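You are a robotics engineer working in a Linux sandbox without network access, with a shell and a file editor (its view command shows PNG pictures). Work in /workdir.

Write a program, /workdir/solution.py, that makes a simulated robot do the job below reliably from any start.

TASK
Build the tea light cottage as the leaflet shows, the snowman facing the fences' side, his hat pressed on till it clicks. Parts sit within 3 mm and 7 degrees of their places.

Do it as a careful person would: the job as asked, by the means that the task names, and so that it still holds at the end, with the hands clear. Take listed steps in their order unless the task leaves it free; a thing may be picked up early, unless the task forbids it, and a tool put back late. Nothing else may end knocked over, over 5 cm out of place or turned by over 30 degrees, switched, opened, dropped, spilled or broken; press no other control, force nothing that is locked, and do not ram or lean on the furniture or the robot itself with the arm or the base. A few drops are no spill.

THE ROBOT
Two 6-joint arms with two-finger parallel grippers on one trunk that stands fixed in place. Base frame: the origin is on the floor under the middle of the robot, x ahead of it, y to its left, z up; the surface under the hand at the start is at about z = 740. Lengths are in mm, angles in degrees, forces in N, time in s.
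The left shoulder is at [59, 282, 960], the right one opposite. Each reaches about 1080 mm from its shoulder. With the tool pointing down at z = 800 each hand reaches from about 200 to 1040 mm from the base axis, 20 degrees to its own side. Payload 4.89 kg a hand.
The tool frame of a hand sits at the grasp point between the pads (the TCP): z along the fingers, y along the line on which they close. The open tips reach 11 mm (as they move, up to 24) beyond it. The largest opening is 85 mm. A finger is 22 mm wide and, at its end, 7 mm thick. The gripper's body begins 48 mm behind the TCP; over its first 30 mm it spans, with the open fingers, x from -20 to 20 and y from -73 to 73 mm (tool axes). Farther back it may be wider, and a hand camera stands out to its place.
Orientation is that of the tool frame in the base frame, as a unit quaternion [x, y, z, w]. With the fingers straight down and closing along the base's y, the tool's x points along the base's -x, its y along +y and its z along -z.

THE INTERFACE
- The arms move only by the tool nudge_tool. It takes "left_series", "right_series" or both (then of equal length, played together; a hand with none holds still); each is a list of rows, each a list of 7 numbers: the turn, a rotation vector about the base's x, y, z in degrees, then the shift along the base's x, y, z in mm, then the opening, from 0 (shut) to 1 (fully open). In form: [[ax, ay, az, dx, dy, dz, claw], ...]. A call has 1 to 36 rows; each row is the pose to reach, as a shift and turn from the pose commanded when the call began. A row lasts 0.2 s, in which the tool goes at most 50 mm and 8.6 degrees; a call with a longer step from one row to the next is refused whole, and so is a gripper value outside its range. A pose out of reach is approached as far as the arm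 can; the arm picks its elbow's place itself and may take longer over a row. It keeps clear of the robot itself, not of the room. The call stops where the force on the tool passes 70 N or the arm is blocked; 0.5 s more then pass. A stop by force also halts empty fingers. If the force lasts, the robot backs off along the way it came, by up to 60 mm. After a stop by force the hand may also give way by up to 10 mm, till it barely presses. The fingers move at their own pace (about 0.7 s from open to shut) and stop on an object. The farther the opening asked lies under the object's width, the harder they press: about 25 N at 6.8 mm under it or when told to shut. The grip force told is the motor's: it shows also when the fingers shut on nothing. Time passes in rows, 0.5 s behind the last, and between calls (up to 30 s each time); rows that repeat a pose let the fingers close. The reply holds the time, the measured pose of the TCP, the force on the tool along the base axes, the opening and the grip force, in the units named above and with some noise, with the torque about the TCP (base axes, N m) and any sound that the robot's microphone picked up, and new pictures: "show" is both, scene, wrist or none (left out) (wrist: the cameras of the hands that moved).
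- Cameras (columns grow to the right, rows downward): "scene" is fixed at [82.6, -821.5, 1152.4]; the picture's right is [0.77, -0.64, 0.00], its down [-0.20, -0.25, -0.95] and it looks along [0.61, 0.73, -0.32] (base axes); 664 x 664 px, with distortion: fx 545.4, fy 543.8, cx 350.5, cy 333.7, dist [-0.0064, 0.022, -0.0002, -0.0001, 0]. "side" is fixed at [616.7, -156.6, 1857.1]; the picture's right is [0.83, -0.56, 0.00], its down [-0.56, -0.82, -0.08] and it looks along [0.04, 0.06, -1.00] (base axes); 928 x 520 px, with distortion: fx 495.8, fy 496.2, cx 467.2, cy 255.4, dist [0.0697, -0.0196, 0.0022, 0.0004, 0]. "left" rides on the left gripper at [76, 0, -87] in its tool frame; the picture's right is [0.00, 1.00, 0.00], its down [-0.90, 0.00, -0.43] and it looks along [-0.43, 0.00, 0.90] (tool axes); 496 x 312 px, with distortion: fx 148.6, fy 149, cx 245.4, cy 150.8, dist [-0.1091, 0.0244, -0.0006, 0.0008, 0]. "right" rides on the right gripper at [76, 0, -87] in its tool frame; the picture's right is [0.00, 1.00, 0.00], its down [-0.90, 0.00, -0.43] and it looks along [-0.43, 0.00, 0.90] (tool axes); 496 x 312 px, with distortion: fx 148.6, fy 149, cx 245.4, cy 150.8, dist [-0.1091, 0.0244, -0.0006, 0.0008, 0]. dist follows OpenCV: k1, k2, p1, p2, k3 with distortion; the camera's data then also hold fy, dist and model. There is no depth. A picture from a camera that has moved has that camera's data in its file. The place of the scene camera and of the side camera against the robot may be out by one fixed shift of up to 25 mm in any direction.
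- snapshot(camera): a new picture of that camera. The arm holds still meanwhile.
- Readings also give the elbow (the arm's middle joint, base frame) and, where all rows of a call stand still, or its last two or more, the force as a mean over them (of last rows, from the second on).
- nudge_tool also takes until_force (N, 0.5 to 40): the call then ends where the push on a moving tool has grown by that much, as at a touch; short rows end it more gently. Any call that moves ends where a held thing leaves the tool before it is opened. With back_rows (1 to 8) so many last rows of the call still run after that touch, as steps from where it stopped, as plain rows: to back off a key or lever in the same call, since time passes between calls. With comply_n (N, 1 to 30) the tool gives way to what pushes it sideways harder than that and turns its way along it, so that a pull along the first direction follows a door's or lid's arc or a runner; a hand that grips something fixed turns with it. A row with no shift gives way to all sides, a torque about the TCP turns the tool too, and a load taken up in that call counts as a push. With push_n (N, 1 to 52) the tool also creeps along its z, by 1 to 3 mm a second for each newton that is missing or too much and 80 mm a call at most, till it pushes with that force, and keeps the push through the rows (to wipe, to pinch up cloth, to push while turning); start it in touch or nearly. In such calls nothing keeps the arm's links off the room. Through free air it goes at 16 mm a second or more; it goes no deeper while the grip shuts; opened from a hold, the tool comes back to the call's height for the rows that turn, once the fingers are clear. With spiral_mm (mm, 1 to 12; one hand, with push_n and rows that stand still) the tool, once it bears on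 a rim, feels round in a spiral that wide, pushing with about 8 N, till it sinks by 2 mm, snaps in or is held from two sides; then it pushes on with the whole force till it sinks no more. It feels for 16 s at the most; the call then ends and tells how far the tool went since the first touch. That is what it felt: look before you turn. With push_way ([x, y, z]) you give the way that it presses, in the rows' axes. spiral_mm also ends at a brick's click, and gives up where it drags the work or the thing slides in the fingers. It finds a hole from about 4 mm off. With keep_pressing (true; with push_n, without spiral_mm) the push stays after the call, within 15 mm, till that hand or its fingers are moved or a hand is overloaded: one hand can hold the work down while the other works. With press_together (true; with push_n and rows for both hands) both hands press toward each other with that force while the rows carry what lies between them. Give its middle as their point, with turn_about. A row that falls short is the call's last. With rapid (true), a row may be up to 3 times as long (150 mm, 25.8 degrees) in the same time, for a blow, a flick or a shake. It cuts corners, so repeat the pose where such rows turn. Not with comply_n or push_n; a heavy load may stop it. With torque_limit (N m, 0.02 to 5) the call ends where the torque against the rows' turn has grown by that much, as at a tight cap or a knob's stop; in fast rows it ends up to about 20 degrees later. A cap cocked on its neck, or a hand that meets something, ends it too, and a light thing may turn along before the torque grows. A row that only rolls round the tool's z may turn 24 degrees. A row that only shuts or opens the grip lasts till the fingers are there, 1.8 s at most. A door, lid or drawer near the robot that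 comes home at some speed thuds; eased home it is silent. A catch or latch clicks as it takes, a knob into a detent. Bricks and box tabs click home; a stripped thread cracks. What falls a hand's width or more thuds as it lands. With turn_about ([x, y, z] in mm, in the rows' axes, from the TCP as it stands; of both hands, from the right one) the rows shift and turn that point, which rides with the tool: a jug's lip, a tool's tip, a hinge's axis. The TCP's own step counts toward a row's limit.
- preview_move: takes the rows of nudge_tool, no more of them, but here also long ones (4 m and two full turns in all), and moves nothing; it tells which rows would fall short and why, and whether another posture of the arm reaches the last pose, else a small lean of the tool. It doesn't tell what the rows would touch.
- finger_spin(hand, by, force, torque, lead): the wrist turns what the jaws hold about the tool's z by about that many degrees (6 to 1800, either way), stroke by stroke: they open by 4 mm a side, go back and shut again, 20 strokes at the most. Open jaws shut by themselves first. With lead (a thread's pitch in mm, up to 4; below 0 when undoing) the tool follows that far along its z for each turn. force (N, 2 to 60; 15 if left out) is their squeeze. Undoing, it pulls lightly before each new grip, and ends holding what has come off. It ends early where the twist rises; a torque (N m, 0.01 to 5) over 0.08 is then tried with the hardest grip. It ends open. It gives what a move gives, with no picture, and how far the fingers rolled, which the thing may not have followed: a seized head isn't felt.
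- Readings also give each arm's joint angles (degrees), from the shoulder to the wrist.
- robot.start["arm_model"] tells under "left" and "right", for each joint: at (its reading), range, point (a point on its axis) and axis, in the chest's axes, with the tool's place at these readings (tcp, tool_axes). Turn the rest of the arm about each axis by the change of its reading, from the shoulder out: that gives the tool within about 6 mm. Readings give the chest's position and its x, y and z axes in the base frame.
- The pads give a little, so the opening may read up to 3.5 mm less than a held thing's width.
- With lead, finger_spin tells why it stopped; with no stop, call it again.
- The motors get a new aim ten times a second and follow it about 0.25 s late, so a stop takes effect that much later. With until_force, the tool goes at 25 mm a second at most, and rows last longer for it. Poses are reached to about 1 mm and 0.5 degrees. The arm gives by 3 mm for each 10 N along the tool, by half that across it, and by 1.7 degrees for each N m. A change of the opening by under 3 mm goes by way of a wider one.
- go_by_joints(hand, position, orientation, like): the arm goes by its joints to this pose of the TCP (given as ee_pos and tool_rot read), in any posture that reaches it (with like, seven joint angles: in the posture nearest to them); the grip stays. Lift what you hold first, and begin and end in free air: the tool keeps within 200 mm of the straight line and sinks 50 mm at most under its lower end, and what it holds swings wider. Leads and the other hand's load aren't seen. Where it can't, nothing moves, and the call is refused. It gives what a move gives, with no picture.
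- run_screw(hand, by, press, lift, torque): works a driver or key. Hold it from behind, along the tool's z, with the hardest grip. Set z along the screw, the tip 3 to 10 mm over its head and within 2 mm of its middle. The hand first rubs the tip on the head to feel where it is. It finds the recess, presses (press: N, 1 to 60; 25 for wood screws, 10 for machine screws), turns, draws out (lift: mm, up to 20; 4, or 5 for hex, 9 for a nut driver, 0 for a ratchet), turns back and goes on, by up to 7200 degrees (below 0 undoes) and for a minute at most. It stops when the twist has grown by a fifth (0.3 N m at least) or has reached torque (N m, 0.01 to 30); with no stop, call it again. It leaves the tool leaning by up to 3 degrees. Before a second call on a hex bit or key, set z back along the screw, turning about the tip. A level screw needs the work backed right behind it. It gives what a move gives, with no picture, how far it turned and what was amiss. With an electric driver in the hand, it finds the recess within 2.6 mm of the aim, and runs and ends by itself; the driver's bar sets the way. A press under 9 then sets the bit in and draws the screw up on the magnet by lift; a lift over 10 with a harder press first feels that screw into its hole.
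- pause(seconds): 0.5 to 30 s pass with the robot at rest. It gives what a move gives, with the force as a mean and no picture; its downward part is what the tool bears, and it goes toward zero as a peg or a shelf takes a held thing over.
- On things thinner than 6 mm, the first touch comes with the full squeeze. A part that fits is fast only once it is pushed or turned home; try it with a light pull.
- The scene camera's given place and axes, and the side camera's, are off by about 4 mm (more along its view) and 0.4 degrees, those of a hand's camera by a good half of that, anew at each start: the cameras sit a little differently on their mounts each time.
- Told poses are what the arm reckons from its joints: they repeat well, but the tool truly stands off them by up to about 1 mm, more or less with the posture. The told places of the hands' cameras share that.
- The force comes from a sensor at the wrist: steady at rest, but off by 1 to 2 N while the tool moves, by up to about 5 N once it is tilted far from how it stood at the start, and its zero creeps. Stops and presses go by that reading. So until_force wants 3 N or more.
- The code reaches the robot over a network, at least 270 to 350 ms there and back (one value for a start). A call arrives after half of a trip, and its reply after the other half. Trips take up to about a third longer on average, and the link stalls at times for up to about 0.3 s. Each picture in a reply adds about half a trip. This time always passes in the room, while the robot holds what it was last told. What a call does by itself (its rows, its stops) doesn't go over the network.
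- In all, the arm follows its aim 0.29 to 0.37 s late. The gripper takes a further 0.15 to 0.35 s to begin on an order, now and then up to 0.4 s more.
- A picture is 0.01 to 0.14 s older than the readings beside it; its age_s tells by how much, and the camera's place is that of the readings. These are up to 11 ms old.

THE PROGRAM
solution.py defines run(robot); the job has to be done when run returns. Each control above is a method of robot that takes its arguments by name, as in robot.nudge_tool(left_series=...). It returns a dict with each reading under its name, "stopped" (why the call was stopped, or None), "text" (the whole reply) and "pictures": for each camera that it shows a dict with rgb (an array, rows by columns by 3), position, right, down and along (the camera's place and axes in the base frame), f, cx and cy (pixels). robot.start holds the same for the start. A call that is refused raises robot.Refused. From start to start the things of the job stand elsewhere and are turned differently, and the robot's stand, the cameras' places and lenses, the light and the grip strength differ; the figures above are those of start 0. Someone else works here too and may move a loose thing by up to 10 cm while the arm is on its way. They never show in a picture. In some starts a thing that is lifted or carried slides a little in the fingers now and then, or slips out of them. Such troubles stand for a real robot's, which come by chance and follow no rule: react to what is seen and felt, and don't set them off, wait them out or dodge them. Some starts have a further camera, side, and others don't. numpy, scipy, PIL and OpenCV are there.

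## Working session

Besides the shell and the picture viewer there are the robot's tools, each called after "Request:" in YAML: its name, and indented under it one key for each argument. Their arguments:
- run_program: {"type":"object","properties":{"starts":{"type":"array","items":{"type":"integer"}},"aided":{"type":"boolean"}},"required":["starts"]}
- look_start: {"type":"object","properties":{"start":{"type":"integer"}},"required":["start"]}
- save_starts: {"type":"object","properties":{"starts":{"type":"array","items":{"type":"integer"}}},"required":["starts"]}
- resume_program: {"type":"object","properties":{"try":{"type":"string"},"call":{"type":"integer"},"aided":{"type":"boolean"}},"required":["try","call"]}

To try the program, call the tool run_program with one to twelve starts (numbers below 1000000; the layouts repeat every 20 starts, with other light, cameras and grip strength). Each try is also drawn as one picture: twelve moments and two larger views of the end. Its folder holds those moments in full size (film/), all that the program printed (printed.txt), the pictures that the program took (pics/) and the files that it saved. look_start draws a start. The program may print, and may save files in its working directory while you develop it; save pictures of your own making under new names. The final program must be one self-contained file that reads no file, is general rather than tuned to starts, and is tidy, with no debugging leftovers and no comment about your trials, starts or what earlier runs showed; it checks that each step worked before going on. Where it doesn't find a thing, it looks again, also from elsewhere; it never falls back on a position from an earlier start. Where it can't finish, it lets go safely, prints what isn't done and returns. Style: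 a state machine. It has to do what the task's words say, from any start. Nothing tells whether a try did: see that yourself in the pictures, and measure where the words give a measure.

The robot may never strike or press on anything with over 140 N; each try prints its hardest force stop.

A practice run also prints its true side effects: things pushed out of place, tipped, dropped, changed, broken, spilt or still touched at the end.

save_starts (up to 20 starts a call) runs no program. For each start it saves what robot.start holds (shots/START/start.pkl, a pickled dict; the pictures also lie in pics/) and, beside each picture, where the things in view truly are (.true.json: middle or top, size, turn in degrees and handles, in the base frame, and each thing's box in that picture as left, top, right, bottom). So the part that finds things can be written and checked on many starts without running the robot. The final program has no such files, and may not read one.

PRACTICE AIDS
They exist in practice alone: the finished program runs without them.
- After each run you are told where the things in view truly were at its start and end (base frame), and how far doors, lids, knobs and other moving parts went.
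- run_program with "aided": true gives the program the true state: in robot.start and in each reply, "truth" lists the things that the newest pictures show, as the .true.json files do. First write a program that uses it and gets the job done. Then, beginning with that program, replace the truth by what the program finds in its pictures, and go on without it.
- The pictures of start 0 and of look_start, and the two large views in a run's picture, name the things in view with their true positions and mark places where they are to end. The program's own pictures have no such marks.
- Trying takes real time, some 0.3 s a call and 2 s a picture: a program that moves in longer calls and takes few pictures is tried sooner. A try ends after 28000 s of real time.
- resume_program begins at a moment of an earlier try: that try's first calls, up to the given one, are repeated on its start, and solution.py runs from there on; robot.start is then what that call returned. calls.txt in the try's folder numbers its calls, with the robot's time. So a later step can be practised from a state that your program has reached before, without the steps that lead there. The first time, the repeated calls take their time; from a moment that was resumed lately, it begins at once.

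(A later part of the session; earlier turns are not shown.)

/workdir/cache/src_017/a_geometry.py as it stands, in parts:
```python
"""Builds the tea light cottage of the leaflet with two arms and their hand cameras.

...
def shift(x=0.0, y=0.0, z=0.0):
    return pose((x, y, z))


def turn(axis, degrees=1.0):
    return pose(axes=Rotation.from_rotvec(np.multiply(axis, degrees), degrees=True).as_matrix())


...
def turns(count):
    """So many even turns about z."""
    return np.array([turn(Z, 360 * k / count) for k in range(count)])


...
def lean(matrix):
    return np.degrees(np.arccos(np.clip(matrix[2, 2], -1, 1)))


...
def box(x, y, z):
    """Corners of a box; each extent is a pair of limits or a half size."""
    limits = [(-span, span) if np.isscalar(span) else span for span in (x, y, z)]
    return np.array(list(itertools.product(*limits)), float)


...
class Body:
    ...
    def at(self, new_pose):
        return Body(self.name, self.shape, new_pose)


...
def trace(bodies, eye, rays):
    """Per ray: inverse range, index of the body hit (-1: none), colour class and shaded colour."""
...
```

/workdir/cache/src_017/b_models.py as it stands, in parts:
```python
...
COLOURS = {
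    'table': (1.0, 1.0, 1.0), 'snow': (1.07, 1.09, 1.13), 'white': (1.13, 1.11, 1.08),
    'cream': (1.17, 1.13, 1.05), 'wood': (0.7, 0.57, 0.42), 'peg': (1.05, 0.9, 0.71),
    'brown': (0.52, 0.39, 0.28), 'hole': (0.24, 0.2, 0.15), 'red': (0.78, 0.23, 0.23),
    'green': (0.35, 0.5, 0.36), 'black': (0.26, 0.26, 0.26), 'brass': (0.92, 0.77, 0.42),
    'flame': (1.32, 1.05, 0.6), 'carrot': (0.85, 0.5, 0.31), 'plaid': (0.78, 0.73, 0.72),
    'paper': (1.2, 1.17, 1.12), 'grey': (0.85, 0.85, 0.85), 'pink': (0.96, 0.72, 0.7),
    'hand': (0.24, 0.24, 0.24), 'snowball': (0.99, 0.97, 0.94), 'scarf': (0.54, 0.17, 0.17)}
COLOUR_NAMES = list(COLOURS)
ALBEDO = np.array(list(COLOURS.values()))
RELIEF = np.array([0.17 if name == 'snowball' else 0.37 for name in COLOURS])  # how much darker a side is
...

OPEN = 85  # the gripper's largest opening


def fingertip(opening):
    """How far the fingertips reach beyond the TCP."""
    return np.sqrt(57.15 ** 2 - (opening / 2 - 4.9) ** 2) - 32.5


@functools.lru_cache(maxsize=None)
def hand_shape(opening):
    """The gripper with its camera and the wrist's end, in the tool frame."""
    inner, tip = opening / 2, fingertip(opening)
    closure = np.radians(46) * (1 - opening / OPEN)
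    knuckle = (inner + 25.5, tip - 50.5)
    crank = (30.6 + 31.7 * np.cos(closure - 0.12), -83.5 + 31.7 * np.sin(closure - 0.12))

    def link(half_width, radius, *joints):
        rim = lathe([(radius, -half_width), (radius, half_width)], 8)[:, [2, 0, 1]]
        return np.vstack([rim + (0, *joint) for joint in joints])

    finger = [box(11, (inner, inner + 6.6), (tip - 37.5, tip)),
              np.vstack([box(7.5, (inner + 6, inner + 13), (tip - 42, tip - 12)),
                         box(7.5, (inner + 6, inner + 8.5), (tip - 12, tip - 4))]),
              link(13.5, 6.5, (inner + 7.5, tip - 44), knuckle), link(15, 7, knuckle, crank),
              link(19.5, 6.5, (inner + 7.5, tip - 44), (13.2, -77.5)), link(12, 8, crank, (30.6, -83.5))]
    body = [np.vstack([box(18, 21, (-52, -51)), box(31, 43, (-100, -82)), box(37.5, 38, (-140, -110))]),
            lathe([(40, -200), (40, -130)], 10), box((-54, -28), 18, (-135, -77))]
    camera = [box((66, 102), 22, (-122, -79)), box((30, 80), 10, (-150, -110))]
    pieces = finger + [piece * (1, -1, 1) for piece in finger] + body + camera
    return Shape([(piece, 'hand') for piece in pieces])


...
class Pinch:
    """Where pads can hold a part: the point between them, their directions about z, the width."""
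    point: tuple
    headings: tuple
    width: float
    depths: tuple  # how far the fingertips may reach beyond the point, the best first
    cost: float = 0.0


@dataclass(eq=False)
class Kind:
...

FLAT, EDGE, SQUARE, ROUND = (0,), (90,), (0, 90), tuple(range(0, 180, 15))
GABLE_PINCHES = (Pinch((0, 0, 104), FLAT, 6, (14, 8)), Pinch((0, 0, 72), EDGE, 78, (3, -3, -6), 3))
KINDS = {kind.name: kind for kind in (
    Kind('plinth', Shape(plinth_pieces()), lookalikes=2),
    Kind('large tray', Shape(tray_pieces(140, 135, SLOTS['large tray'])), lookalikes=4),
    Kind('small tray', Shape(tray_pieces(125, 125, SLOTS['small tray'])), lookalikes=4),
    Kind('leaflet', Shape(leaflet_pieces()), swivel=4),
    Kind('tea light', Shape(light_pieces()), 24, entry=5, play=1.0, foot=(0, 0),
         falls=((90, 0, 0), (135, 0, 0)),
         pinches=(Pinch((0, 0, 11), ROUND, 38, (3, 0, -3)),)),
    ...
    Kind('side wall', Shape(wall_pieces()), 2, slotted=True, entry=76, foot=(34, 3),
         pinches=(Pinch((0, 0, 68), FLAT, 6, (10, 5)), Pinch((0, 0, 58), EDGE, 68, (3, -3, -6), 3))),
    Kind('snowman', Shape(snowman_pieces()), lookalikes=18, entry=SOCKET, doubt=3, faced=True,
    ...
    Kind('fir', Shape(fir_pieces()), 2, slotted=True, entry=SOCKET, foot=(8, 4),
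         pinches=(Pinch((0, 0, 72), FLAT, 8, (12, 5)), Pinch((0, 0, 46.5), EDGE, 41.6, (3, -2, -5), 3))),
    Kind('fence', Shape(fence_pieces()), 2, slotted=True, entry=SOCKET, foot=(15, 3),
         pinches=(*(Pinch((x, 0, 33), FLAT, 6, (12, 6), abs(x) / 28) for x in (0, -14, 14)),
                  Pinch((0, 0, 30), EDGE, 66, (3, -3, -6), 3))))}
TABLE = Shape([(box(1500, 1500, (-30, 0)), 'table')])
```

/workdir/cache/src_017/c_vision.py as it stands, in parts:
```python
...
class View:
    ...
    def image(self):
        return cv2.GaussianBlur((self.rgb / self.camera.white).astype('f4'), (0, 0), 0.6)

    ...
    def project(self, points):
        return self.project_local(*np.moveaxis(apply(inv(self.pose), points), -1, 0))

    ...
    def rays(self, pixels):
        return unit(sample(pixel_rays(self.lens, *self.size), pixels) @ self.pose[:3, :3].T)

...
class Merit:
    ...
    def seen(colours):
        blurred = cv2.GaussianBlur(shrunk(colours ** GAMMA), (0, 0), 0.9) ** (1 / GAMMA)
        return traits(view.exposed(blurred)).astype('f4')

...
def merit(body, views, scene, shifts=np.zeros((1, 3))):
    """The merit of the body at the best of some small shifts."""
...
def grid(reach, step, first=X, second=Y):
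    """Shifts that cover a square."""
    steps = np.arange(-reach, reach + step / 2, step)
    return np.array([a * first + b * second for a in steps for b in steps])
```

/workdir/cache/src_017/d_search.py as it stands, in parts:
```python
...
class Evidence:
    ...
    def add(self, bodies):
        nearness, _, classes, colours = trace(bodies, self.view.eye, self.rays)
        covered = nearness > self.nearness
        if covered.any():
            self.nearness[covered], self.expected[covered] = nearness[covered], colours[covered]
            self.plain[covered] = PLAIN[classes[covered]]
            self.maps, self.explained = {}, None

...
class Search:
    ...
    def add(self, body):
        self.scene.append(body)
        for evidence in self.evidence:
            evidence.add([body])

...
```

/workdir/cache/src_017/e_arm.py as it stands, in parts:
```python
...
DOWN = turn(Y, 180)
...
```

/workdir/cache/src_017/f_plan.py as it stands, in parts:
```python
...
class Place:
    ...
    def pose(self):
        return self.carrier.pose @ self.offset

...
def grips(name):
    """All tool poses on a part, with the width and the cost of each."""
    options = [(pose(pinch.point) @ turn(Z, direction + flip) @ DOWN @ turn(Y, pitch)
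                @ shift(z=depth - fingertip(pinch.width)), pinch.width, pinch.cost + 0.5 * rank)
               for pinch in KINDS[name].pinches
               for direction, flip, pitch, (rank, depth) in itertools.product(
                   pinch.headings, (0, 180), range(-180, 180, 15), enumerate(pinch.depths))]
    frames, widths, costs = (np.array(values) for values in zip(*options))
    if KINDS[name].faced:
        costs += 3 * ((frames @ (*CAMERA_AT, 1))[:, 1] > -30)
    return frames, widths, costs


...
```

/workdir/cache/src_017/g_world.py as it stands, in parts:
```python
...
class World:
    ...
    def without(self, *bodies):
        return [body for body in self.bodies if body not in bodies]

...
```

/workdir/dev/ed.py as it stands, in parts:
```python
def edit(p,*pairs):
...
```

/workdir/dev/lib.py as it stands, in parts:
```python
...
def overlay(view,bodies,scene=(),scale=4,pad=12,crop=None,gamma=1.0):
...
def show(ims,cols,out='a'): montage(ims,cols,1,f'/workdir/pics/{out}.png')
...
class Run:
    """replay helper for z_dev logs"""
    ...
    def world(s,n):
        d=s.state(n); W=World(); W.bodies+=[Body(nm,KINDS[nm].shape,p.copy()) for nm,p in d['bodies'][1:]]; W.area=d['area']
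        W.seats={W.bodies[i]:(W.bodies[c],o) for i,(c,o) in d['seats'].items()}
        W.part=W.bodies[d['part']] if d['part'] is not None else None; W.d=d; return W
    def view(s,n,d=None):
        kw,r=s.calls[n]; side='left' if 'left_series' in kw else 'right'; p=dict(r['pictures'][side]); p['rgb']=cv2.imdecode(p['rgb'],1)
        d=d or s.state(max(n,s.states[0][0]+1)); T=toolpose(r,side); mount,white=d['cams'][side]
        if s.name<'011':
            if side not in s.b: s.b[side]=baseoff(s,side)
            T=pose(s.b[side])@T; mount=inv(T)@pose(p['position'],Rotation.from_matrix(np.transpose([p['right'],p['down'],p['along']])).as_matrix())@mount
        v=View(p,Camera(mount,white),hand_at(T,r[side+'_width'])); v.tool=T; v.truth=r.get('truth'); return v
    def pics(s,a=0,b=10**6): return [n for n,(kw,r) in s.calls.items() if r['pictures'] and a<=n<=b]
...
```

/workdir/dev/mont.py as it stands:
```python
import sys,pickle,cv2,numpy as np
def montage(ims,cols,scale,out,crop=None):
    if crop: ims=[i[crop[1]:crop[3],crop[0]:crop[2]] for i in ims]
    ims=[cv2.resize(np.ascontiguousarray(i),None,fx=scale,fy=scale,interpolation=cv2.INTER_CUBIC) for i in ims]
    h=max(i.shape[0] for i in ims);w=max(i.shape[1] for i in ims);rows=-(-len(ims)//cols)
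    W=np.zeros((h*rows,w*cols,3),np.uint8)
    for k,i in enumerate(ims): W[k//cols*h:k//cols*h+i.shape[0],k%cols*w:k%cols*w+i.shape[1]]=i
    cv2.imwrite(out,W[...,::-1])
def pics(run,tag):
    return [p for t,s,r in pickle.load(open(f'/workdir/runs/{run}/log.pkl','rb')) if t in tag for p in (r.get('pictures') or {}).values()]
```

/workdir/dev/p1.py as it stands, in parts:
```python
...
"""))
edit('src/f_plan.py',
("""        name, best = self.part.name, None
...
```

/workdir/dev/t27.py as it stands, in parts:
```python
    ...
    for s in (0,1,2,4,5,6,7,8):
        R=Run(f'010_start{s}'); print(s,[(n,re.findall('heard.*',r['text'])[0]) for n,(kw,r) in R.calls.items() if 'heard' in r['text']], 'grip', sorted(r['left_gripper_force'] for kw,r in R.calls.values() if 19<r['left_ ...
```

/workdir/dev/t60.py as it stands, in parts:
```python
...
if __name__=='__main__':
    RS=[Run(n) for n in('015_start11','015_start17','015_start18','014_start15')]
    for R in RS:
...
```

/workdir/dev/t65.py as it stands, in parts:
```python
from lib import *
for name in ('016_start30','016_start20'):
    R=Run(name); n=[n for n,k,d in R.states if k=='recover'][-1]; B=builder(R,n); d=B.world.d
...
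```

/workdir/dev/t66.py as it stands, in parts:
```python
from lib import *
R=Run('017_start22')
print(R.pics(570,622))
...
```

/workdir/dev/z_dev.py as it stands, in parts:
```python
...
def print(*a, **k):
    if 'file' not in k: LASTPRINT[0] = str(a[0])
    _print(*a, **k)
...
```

View /workdir/pics/a.png

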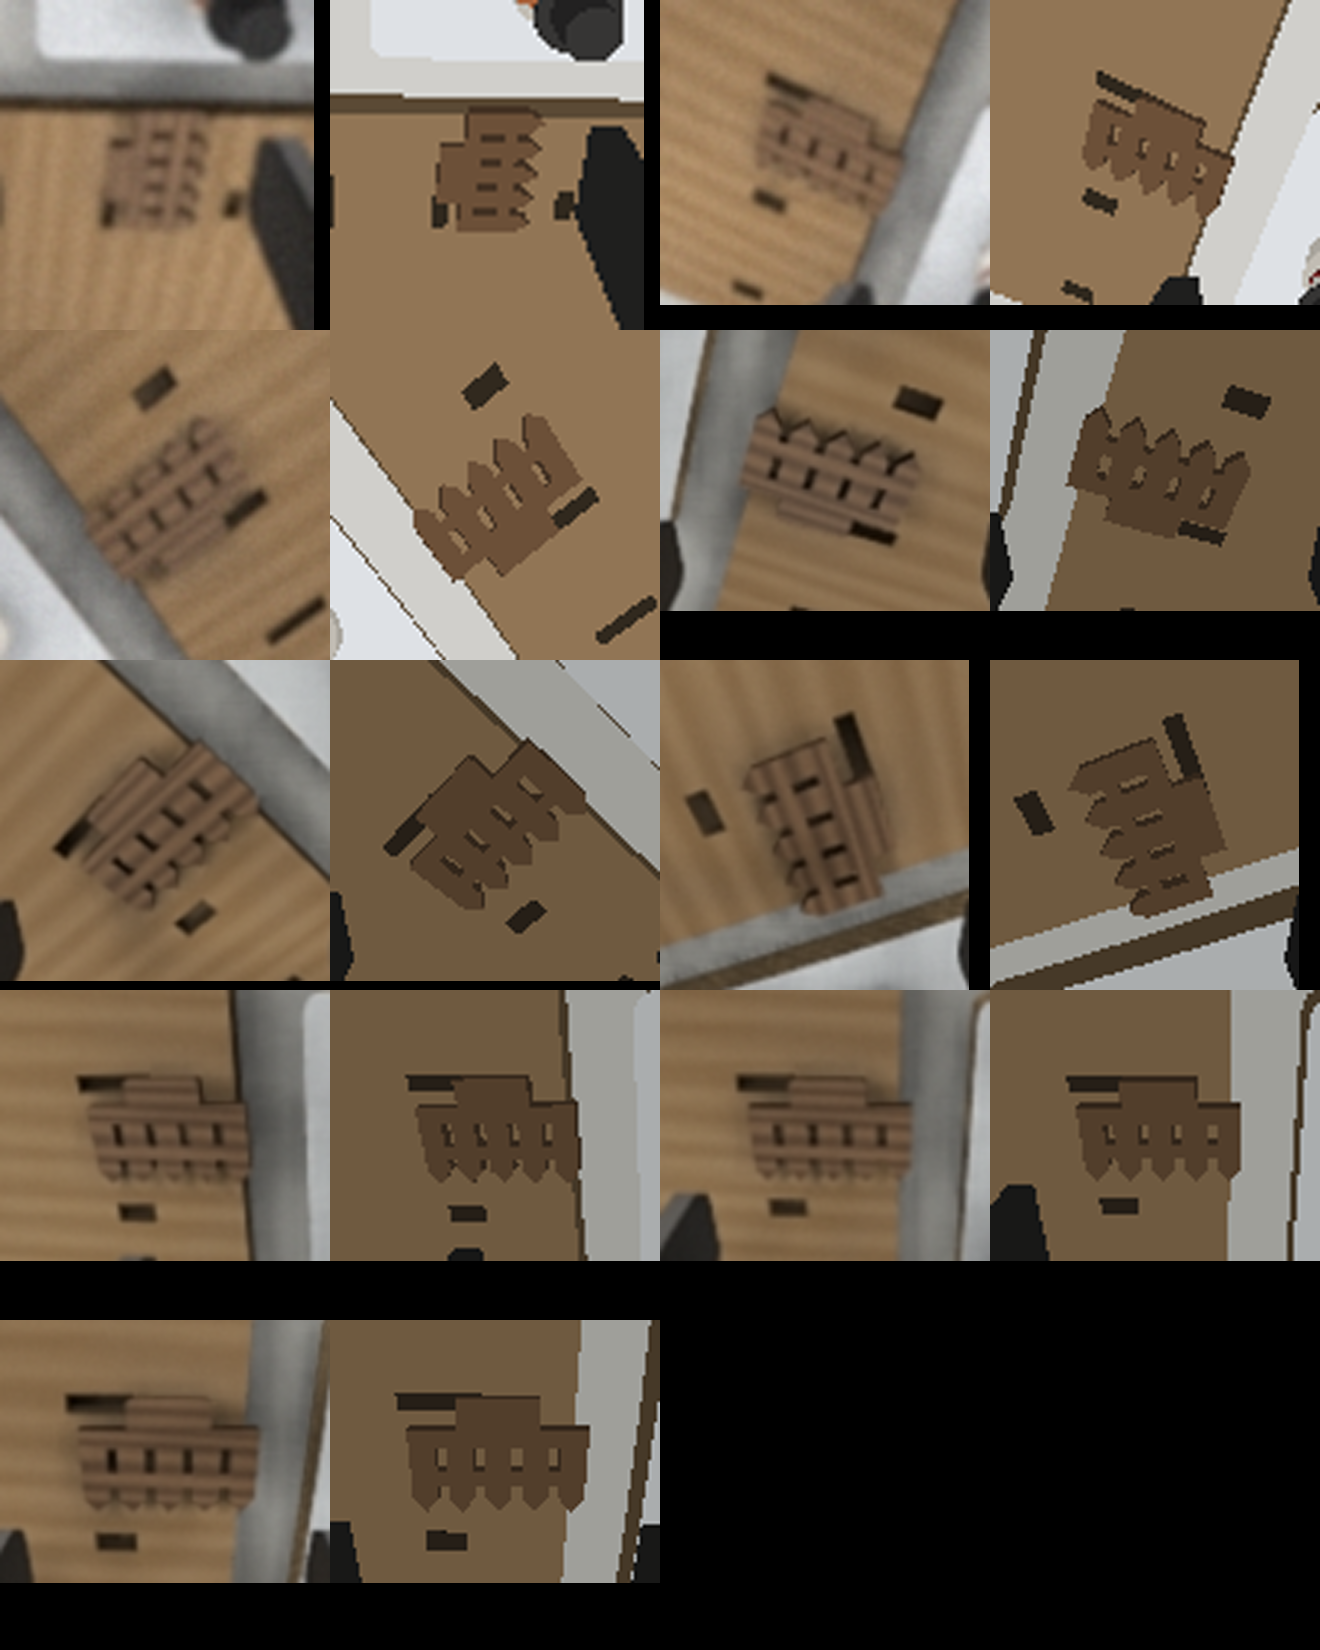

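```bash
cd /workdir/dev && export OMP_NUM_THREADS=1 OPENBLAS_NUM_THREADS=1 && awk '/^c250 choose/{f=1} f' ../runs/017_start22/dev.txt | cut -c1-200 | grep -v settle | head -24; cat > t67.py <<'E'
from lib import *
R=Run('017_start22')
W=R.world(616); p=W.part
for n in (572,573,574,611,612,613,614,615,617):
    v=R.view(n); px=v.project(p.corners); pad=15; lo=np.maximum(px.min(0)-pad,0).astype(int); hi=np.minimum(px.max(0)+pad,v.size).astype(int)
    cols,rows=np.arange(lo[0],hi[0]),np.arange(lo[1],hi[1]); rays=v.rays(np.dstack(np.meshgrid(cols,rows)).reshape(-1,2).astype(float))
    _,own,cl,c=trace([v.hand,*W.bodies],v.eye,rays); im=v.image[lo[1]:hi[1],lo[0]:hi[0]]
    o=[]
    for nm in('brown','wood','table'):
        m=cv2.erode(((cl==COLOUR_NAMES.index(nm))&(c[:,0]>0.95*COLOURS[nm][0])).reshape(len(rows),-1).astype('u1'),np.ones((3,3)))>0
        o.append(np.median(im[m],0) if m.any() else np.zeros(3))
    print(n,*o,o[0]/o[1])
print(R.pics(250,275))
ims=[]
for n in R.pics(258,272):
    v=R.view(n); W=R.world(n+1); p=W.part
    if v.hand.shape is not None and R.calls[n][1]['left_gripper_force']>5: p.pose=v.tool@inv(W.d['grip'])
    ims.append(overlay(v,[p],W.bodies,scale=2,crop=(90,20,400,300)))
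show(ims,2)
E
python3 t67.py
```

```text
c250 choose->LOOK 1s === 6 door gable left cost 9.6 final False
c256 look->PICK 3s [698.3 192.4 759.4] l90 [err [ 0.5 -0.3  0.4] yaw -0 tilt 90/90] slant 30 w78
    strayed False sh0.92
c261 pick->CARRY 0s w 77.7
    load foot[-1.   0.5  0.4] rot[-0.6 -0.2 -0.2] [err [0.8 0.2 1.5] yaw 1 tilt 0/0]
    place d[ 1.3 -0.1  0.8] q0.94
    load foot[-0.4  0.3  0. ] rot[-0.4 -0.1 -0.2] [err [ 0.1 -0.1  1.2] yaw 0 tilt 1/0]
    place d[1.6 0.1 0.7] q0.87
    c265 [3] z836.2 F[-1.1, 0.6, 2.9] T[-0.14, 0.1, -0.06] w77.7 F-STOP 
      landed [-0.7  0.8  9.7] 0.4 f3
c266 seat->ALIGN 0s height 16.0 side [ 0.3 -0.2] -0.1
    load foot[-0.3  0.3  0. ] rot[-0.4 -0.  -0.2] [err [-0.   0.6  1.3] yaw 0 tilt 0/0]
    place d[ 1.6 -0.1  0.8] q0.88
    c269 [3] z836.7 F[-1.9, 0.9, 3.1] T[-0.22, 0.17, -0.21] w77.7 F-STOP 
      landed [-0.2  0.1 10.1] 0.3 f3
c270 seat->ALIGN 0s height 16.2 side [-0.1 -0.1] 0.3
    load foot[-0.2  0.3 -0. ] rot[-0.4 -0.  -0.2] [err [0.2 0.3 1.6] yaw 1 tilt 0/0]
    place d[ 1.5 -0.2  0.9] q0.88
    c273 [3] z836.5 F[-1.7, 0.7, 2.7] T[-0.14, 0.17, -0.17] w77.7 F-STOP 
      landed [-0.3  0.5  9.6] 0.3 f3
c274 seat->ALIGN 0s height 15.9 side [-0.1  0.3] 0.3
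    load foot[-0.1  0.3 -0. ] rot[-0.4 -0.  -0.2] [err [0.1 0.3 1.4] yaw 1 tilt 0/0]
    place d[ 1.6 -0.1  0.8] q0.87
    c277 [3] z837.5 F[-1.2, 0.9, 3.4] T[-0.14, 0.09, -0.2] w77.7 F-STOP 
572 [0.62 0.49 0.39] [0.79 0.64 0.47] [0.62 0.62 0.61] [0.79 0.77 0.83]
573 [0.6  0.47 0.37] [0.77 0.62 0.46] [0.64 0.63 0.63] [0.78 0.76 0.82]
574 [0.56 0.44 0.36] [0.7  0.56 0.41] [0.57 0.56 0.56] [0.8  0.79 0.86]
611 [0.67 0.54 0.44] [0.84 0.67 0.5 ] [0.74 0.74 0.73] [0.8  0.8  0.89]
612 [0.66 0.51 0.4 ] [0.86 0.68 0.5 ] [0.72 0.72 0.71] [0.77 0.75 0.8 ]
613 [0.61 0.47 0.36] [0.81 0.65 0.47] [0.78 0.78 0.77] [0.75 0.72 0.76]
614 [0.62 0.48 0.38] [0.85 0.68 0.5 ] [0.62 0.62 0.61] [0.73 0.71 0.76]
615 [0.63 0.49 0.38] [0.81 0.64 0.47] [0.7  0.7  0.69] [0.78 0.75 0.8 ]
617 [0.62 0.48 0.37] [0.83 0.66 0.49] [0.72 0.71 0.7 ] [0.74 0.72 0.75]
[250, 252, 253, 254, 255, 256, 258, 262, 263, 266, 267, 270, 271, 274, 275]
```

View /workdir/pics/a.png

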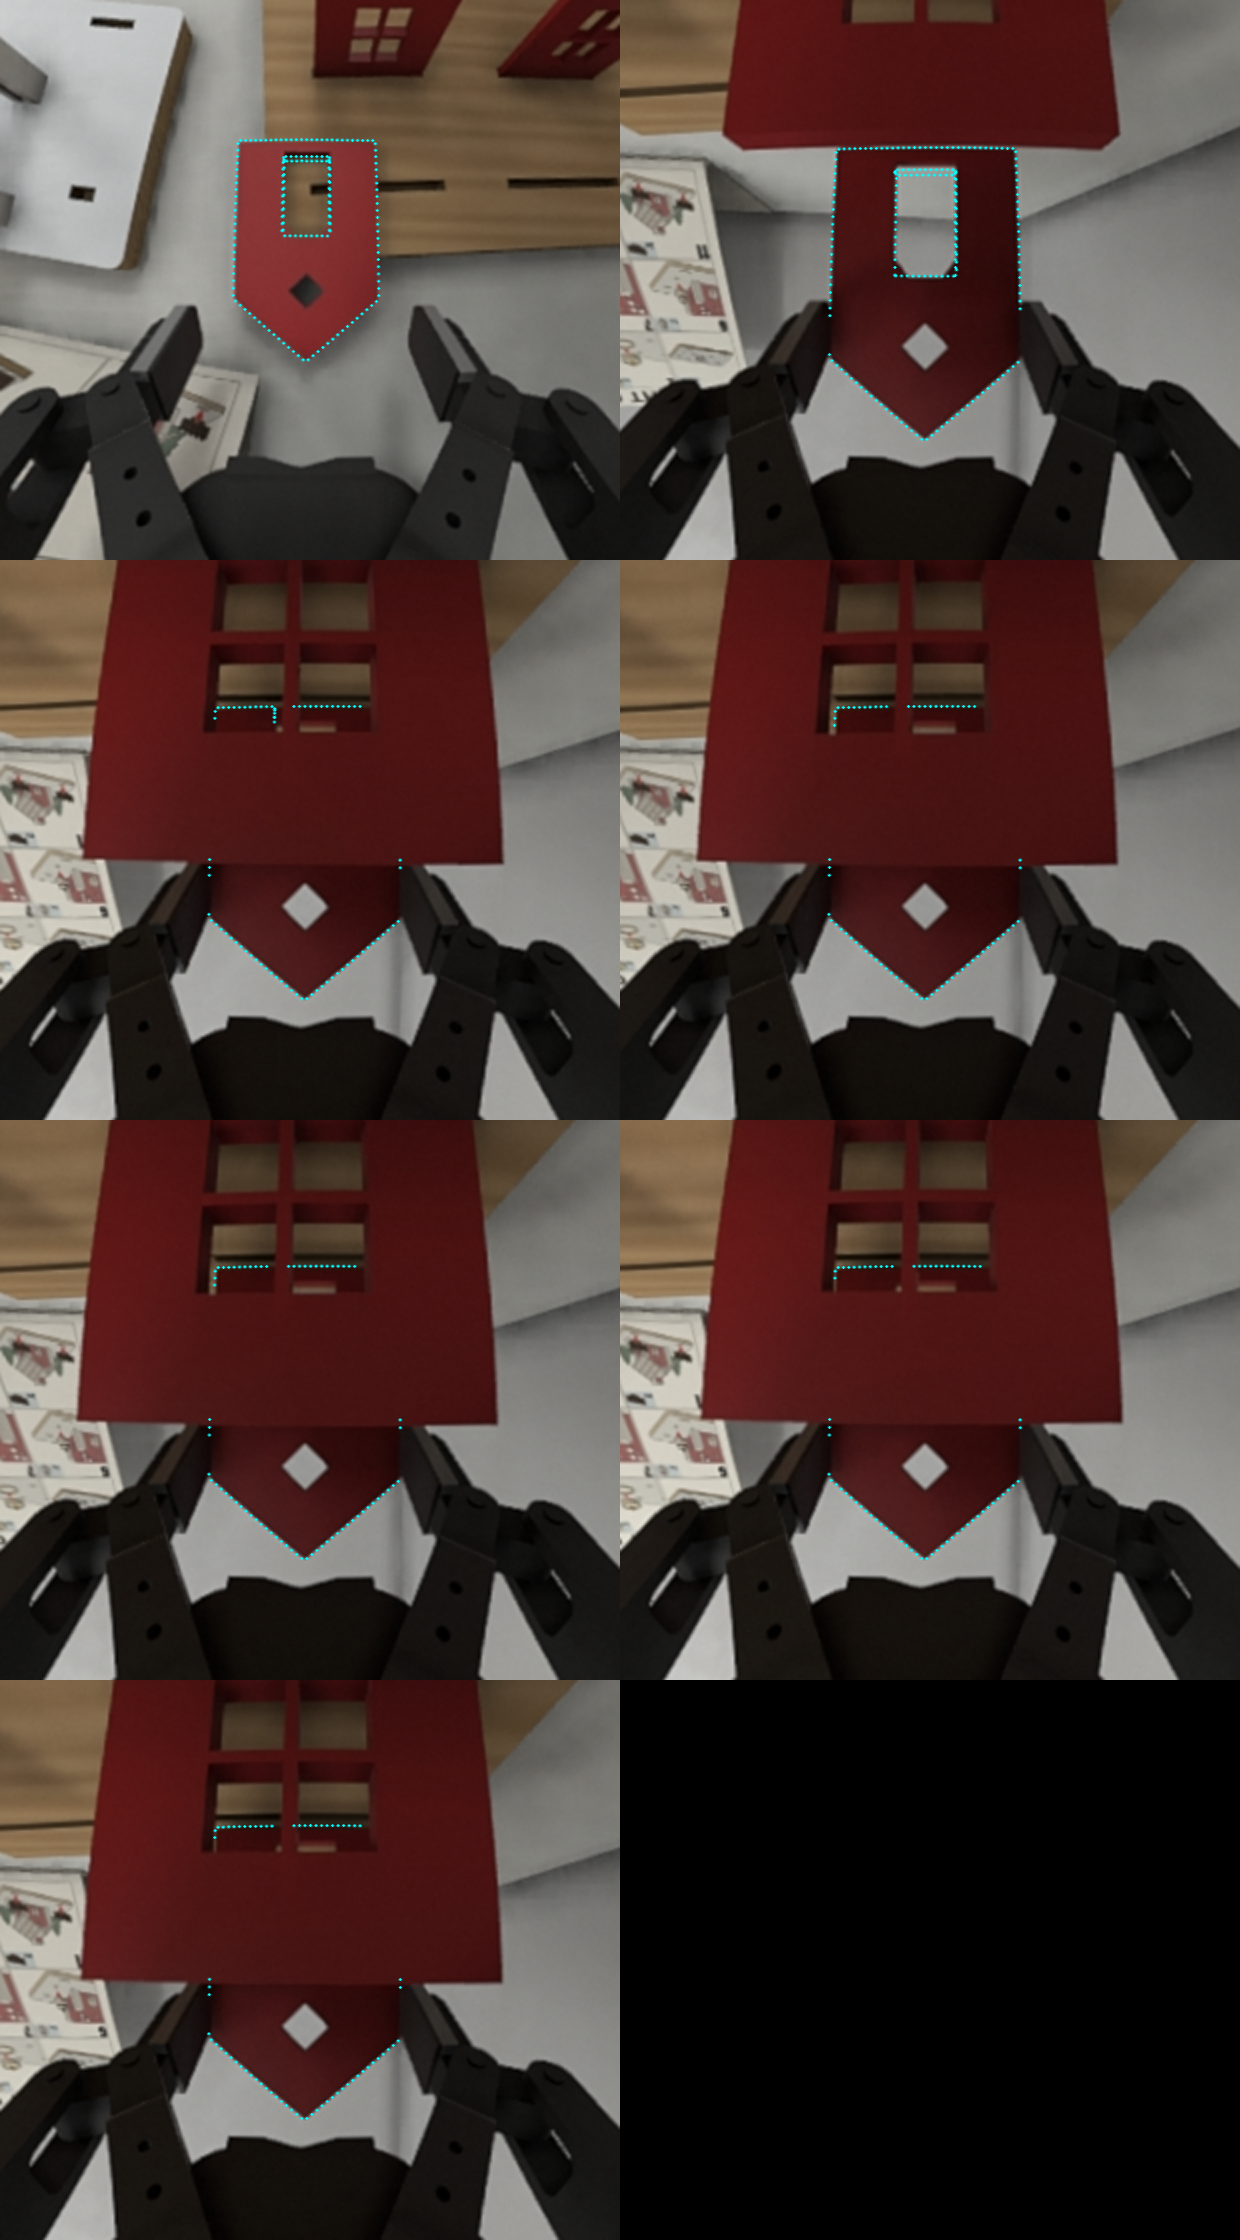

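```bash
cd /workdir/dev && export OMP_NUM_THREADS=1 OPENBLAS_NUM_THREADS=1 && cat > t68.py <<'E'
from lib import *
R=Run('017_start22')
W=R.world(616); p=W.part; k=COLOUR_NAMES.index('brown')
sets=[('ly',W,p,[R.view(n) for n in ns]) for ns in ((572,573,574),(576,578,579),(585,586,587),(590,591,592),(611,612,613),(611,612,613,614,615))]
for name in ('017_start22','017_start21','017_start29','017_start30'):
    Q=R if name==R.name else Run(name)
    for n,s,d in Q.states:
        if s=='look' and d['part'] is not None and d['bodies'][d['part']][0]=='fence' and lean(d['bodies'][d['part']][1])<10 and len(d['built'])==15:
            W2=Q.world(n+1); sets.append(('tray',W2,W2.part,[Q.view(m) for m in Q.pics(0,n)[-2:]]))
        if s=='check' and len(d['built'])==16:
            W2=Q.world(n+1); sets.append(('pl',W2,W2.bodies[d['built'][-1]],[Q.view(m) for m in Q.pics(0,n)[-1:]]))
print([s[0] for s in sets])
for col,rel in (((0.52,0.39,0.28),.37),((0.54,0.42,0.33),.37),((0.54,0.42,0.33),.5),((0.54,0.42,0.33),.65),((0.56,0.44,0.35),.5),((0.52,0.41,0.32),.5),((0.50,0.39,0.31),.37),((0.50,0.39,0.31),.5)):
    ALBEDO[k]=col; RELIEF[k]=rel
    print(col,rel,np.array([merit(p,V,W.bodies,grid(1,.5)).share for _,W,p,V in sets]))
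E
python3 t68.py
```

```text
['ly', 'ly', 'ly', 'ly', 'ly', 'ly', 'tray', 'pl', 'tray', 'pl', 'tray', 'pl', 'tray', 'pl']
(0.52, 0.39, 0.28) 0.37 [0.1  0.12 0.25 0.24 0.21 0.21 0.4  0.71 0.4  0.75 0.55 0.79 0.42 0.79]
(0.54, 0.42, 0.33) 0.37 [0.36 0.39 0.51 0.48 0.37 0.36 0.48 0.75 0.44 0.77 0.55 0.81 0.41 0.79]
(0.54, 0.42, 0.33) 0.5 [0.37 0.4  0.53 0.49 0.4  0.38 0.37 0.67 0.33 0.7  0.45 0.77 0.31 0.77]
(0.54, 0.42, 0.33) 0.65 [0.37 0.4  0.53 0.49 0.4  0.39 0.28 0.63 0.23 0.66 0.38 0.75 0.23 0.75]
(0.56, 0.44, 0.35) 0.5 [0.42 0.44 0.57 0.54 0.44 0.42 0.39 0.69 0.34 0.71 0.46 0.78 0.32 0.77]
(0.52, 0.41, 0.32) 0.5 [0.33 0.37 0.51 0.46 0.35 0.34 0.34 0.66 0.29 0.68 0.42 0.77 0.29 0.76]
(0.5, 0.39, 0.31) 0.37 [0.26 0.34 0.48 0.41 0.27 0.26 0.43 0.72 0.38 0.74 0.5  0.8  0.36 0.78]
(0.5, 0.39, 0.31) 0.5 [0.27 0.35 0.5  0.42 0.3  0.28 0.3  0.64 0.25 0.67 0.39 0.76 0.25 0.76]
```

```bash
cd /workdir/dev && export OMP_NUM_THREADS=1 OPENBLAS_NUM_THREADS=1 && cat > t69.py <<'E'
from lib import *
import os
names=['017_start22','017_start21','017_start29','017_start30','017_start20','017_start24','016_start19','016_start3','016_start32','016_start33','015_start11','015_start17']
sets={}
for name in names:
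    Q=Run(name); seen=set()
    for i,(n,s,d) in enumerate(Q.states):
        if s=='look' and d['part'] is not None and Q.states[i+1][1]=='pick':
            nm,P=d['bodies'][d['part']]; key=(nm,'L',lean(P)>45)
            if key in seen: continue
            seen.add(key); W2=Q.world(n+1); sets.setdefault(nm,[]).append(('ly' if lean(P)>45 else 'up',W2,W2.part,[Q.view(m) for m in Q.pics(0,n)[-3 if W2.part not in W2.seats else -2:]]))
        if s=='check' and d['part'] is None and d['built'] and len(d['built'])>len(Q.states[i-1][2]['built']):
            W2=Q.world(n+1); p=W2.bodies[d['built'][-1]]
            if (p.name,'P') in seen: continue
            seen.add((p.name,'P')); sets.setdefault(p.name,[]).append(('pl',W2,p,[Q.view(m) for m in Q.pics(0,n)[-1:]]))
    if name=='017_start22':
        W=Q.world(616); sets['fence']+=[('ly',W,W.part,[Q.view(n) for n in ns]) for ns in ((572,573,574),(585,586,587),(611,612,613))]
    del Q
def score(S):
    sh=np.array([merit(p,V,W.bodies).share for _,W,p,V in S]); t=np.array([s[0] for s in S]); r={k:(sh[t==k].mean().round(2),sh[t==k].min().round(2)) for k in sorted(set(t))}
    return np.mean([np.log(sh[t==k].clip(0.02)).mean() for k in set(t)]),{str(k):(float(a),float(b)) for k,(a,b) in r.items()}
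for col,parts in (('brown',['fence']),('snowball',['snowman']),('scarf',['snowman']),('green',['fir']),('white',['post']),('cream',['tea light'])):
    S=sum((sets[p] for p in parts),[]); k=COLOUR_NAMES.index(col); x=np.r_[ALBEDO[k],RELIEF[k]]; best,r=score(S); print(col,x,r,flush=True)
    for it in range(3):
        for d in np.array([(.03,.03,.03,0),(.012,0,0,0),(0,0,.012,0),(0,0,0,.06)]):
            for sg in (1,-1):
                ALBEDO[k],RELIEF[k]=(x+sg*d)[:3],(x+sg*d)[3]; s,rr=score(S)
                if s>best+0.003: best,r,x=s,rr,x+sg*d; break
    ALBEDO[k],RELIEF[k]=x[:3],x[3]; print('  ->',x.round(3).tolist(),r,flush=True)
E
time timeout 570 python3 t69.py
```

```text
brown [0.52 0.39 0.28 0.37] {'ly': (0.14, 0.02), 'pl': (0.76, 0.71), 'up': (0.45, 0.4)}
  -> [0.61, 0.48, 0.382, 0.31] {'ly': (0.49, 0.46), 'pl': (0.81, 0.79), 'up': (0.51, 0.42)}
snowball [0.99 0.97 0.94 0.17] {'ly': (0.59, 0.56), 'pl': (0.66, 0.53), 'up': (0.63, 0.54)}
  -> [1.05, 1.03, 1.0, 0.17] {'ly': (0.62, 0.59), 'pl': (0.67, 0.52), 'up': (0.63, 0.56)}
scarf [0.54 0.17 0.17 0.37] {'ly': (0.62, 0.59), 'pl': (0.67, 0.52), 'up': (0.63, 0.56)}
  -> [0.54, 0.17, 0.17, 0.37] {'ly': (0.62, 0.59), 'pl': (0.67, 0.52), 'up': (0.63, 0.56)}
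green [0.35 0.5  0.36 0.37] {'pl': (0.79, 0.73), 'up': (0.9, 0.87)}
  -> [0.38, 0.53, 0.39, 0.31] {'pl': (0.8, 0.76), 'up': (0.9, 0.88)}
white [1.13 1.11 1.08 0.37] {'ly': (0.91, 0.91), 'pl': (0.57, 0.45), 'up': (0.84, 0.8)}
  -> [1.16, 1.14, 1.11, 0.31] {'ly': (0.91, 0.91), 'pl': (0.58, 0.44), 'up': (0.85, 0.81)}
cream [1.17 1.13 1.05 0.37] {'pl': (0.7, 0.64), 'up': (0.74, 0.52)}
  -> [1.17, 1.13, 1.05, 0.37] {'pl': (0.7, 0.64), 'up': (0.74, 0.52)}
real	1m37.986s
user	1m30.687s
sys	0m1.020s
```

```bash
cd /workdir/dev && export OMP_NUM_THREADS=1 OPENBLAS_NUM_THREADS=1 && cat > p3.py <<'E'
from ed import edit
edit('src/b_models.py',
("'brown': (0.52, 0.39, 0.28)","'brown': (0.6, 0.47, 0.38)"),
("""    cost: float = 0.0

""","""    cost: float = 0.0
    edgewise: bool = False  # by a board's edges: the depths are those of the pads' leading corners

"""),
("""FLAT, EDGE, SQUARE, ROUND = (0,), (90,), (0, 90), tuple(range(0, 180, 15))
GABLE_PINCHES = (Pinch((0, 0, 104), FLAT, 6, (14, 8)), Pinch((0, 0, 72), EDGE, 78, (3, -3, -6), 3))
""","""FLAT, EDGE, SQUARE, ROUND = (0,), (90,), (0, 90), tuple(range(0, 180, 15))


def edge_pinch(height, width, thickness=6):
    return Pinch((0, 0, height), EDGE, width, tuple(thickness / 2 - gap for gap in (0.7, 1.3, 2.2)), 3, True)


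GABLE_PINCHES = (Pinch((0, 0, 104), FLAT, 6, (14, 8)), edge_pinch(78, 78))
"""),
("Pinch((0, 0, 58), EDGE, 68, (3, -3, -6), 3)","edge_pinch(64, 68)"),
("Pinch((0, 0, 46.5), EDGE, 41.6, (3, -2, -5), 3)","edge_pinch(48, 41, 8)"),
("""for x in (0, -14, 14)),
                  Pinch((0, 0, 30), EDGE, 66, (3, -3, -6), 3))""","""for x in (0, -14, 14)),
                  edge_pinch(32, 66))"""))
edit('src/f_plan.py',
(("@functools.lru_cache(maxsize=None)\ndef grips","    frames, widths, costs = (np.array"),'''def tool_at(pinch, axes, depth):
    """The pose in which a tool with these axes takes a pinch."""
    if not pinch.edgewise:
        return pose(pinch.point) @ axes @ shift(z=depth - fingertip(pinch.width))
    through = np.sign(axes[1, 2].round(3)) * Y
    corner = PAD / 2 * np.sign((through @ axes[:3, 0]).round(3))
    return pose(pinch.point + depth * through) @ axes @ shift(-corner, 0, -fingertip(pinch.width))


@functools.lru_cache(maxsize=None)
def grips(name):
    """All tool poses on a part, with the width and the cost of each."""
    options = [(tool_at(pinch, turn(Z, direction + flip) @ DOWN @ turn(Y, pitch), depth),
                pinch.width, pinch.cost + 0.5 * rank)
               for pinch in KINDS[name].pinches
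               for direction, flip, pitch, (rank, depth) in itertools.product(
                   pinch.headings, (0, 180), range(-180, 180, 15), enumerate(pinch.depths))]
'''))
edit('src/b_models.py',
("OPEN = 85  # the gripper's largest opening\n","OPEN, PAD = 85, 22  # the gripper's largest opening, and the width of its pads\n"),
("finger = [box(11, (inner","finger = [box(PAD / 2, (inner"))
E
python3 p3.py; cat > t70.py <<'E'
from lib import *
R=Run('017_start22')
ims=[]
for a,b,sn in ((110,118,None),(150,160,None)):
    n=[n for n,s,d in R.states if s=='look' and a<=n<=b][0]; W=R.world(n+1); p=W.part; V=[R.view(m) for m in R.pics(a,n)]
    print(n,[round(merit(p.at(p.pose@r),V,W.without(p)).gain,1) for r in turns(4)])
    for v in V[:4]:
        px=v.project(p.corners); pad=10; lo=np.maximum(px.min(0)-pad,0).astype(int); hi=np.minimum(px.max(0)+pad,v.size).astype(int)
        im=v.rgb[lo[1]:hi[1],lo[0]:hi[0]]; s=300/max(im.shape[:2]); ims.append(cv2.resize(np.ascontiguousarray(im),None,fx=s,fy=s,interpolation=cv2.INTER_CUBIC))
        cols,rows=np.arange(lo[0],hi[0],.5),np.arange(lo[1],hi[1],.5); rays=v.rays(np.dstack(np.meshgrid(cols,rows)).reshape(-1,2).astype(float))
        c=trace([v.hand,*W.bodies],v.eye,rays)[3].reshape(len(rows),len(cols),3)*v.camera.white
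        ims.append(cv2.resize(c.clip(0,255).astype('u1'),None,fx=s/2,fy=s/2,interpolation=cv2.INTER_CUBIC))
show(ims,4)
E
python3 t70.py; timeout 500 python3 t60.py 2 6 6 7 13 15
```

```text
115 [np.float64(770.5), np.float64(761.2), np.float64(740.3), np.float64(749.7)]
155 [np.float64(68.3), np.float64(60.5), np.float64(51.5), np.float64(59.2)]
door gable   l  0 {'1': 5, '2': 1} max 1s []
door gable   l 90 {'2': 3, '3': 3} max 4s []
side wall    l  0 {'1': 6} max 0s []
side wall    l 90 {'2': 1, '3': 4, '4': 1} max 4s []
fir          l  0 {'1': 4, '2': 1, 'N': 1} max 1s [('N', 908, 184, 740)]
fir          l 90 {'2': 2, '3': 1, '4': 1, 'N': 2} max 6s [('N', 777, 385, 744), ('N', 764, 410, 744)]
fence        l  0 {'1': 4, 'N': 2} max 0s [('N', 467, -88, 760), ('N', 936, 478, 740)]
fence        l 90 {'1': 5, '2': 1} max 1s []
```

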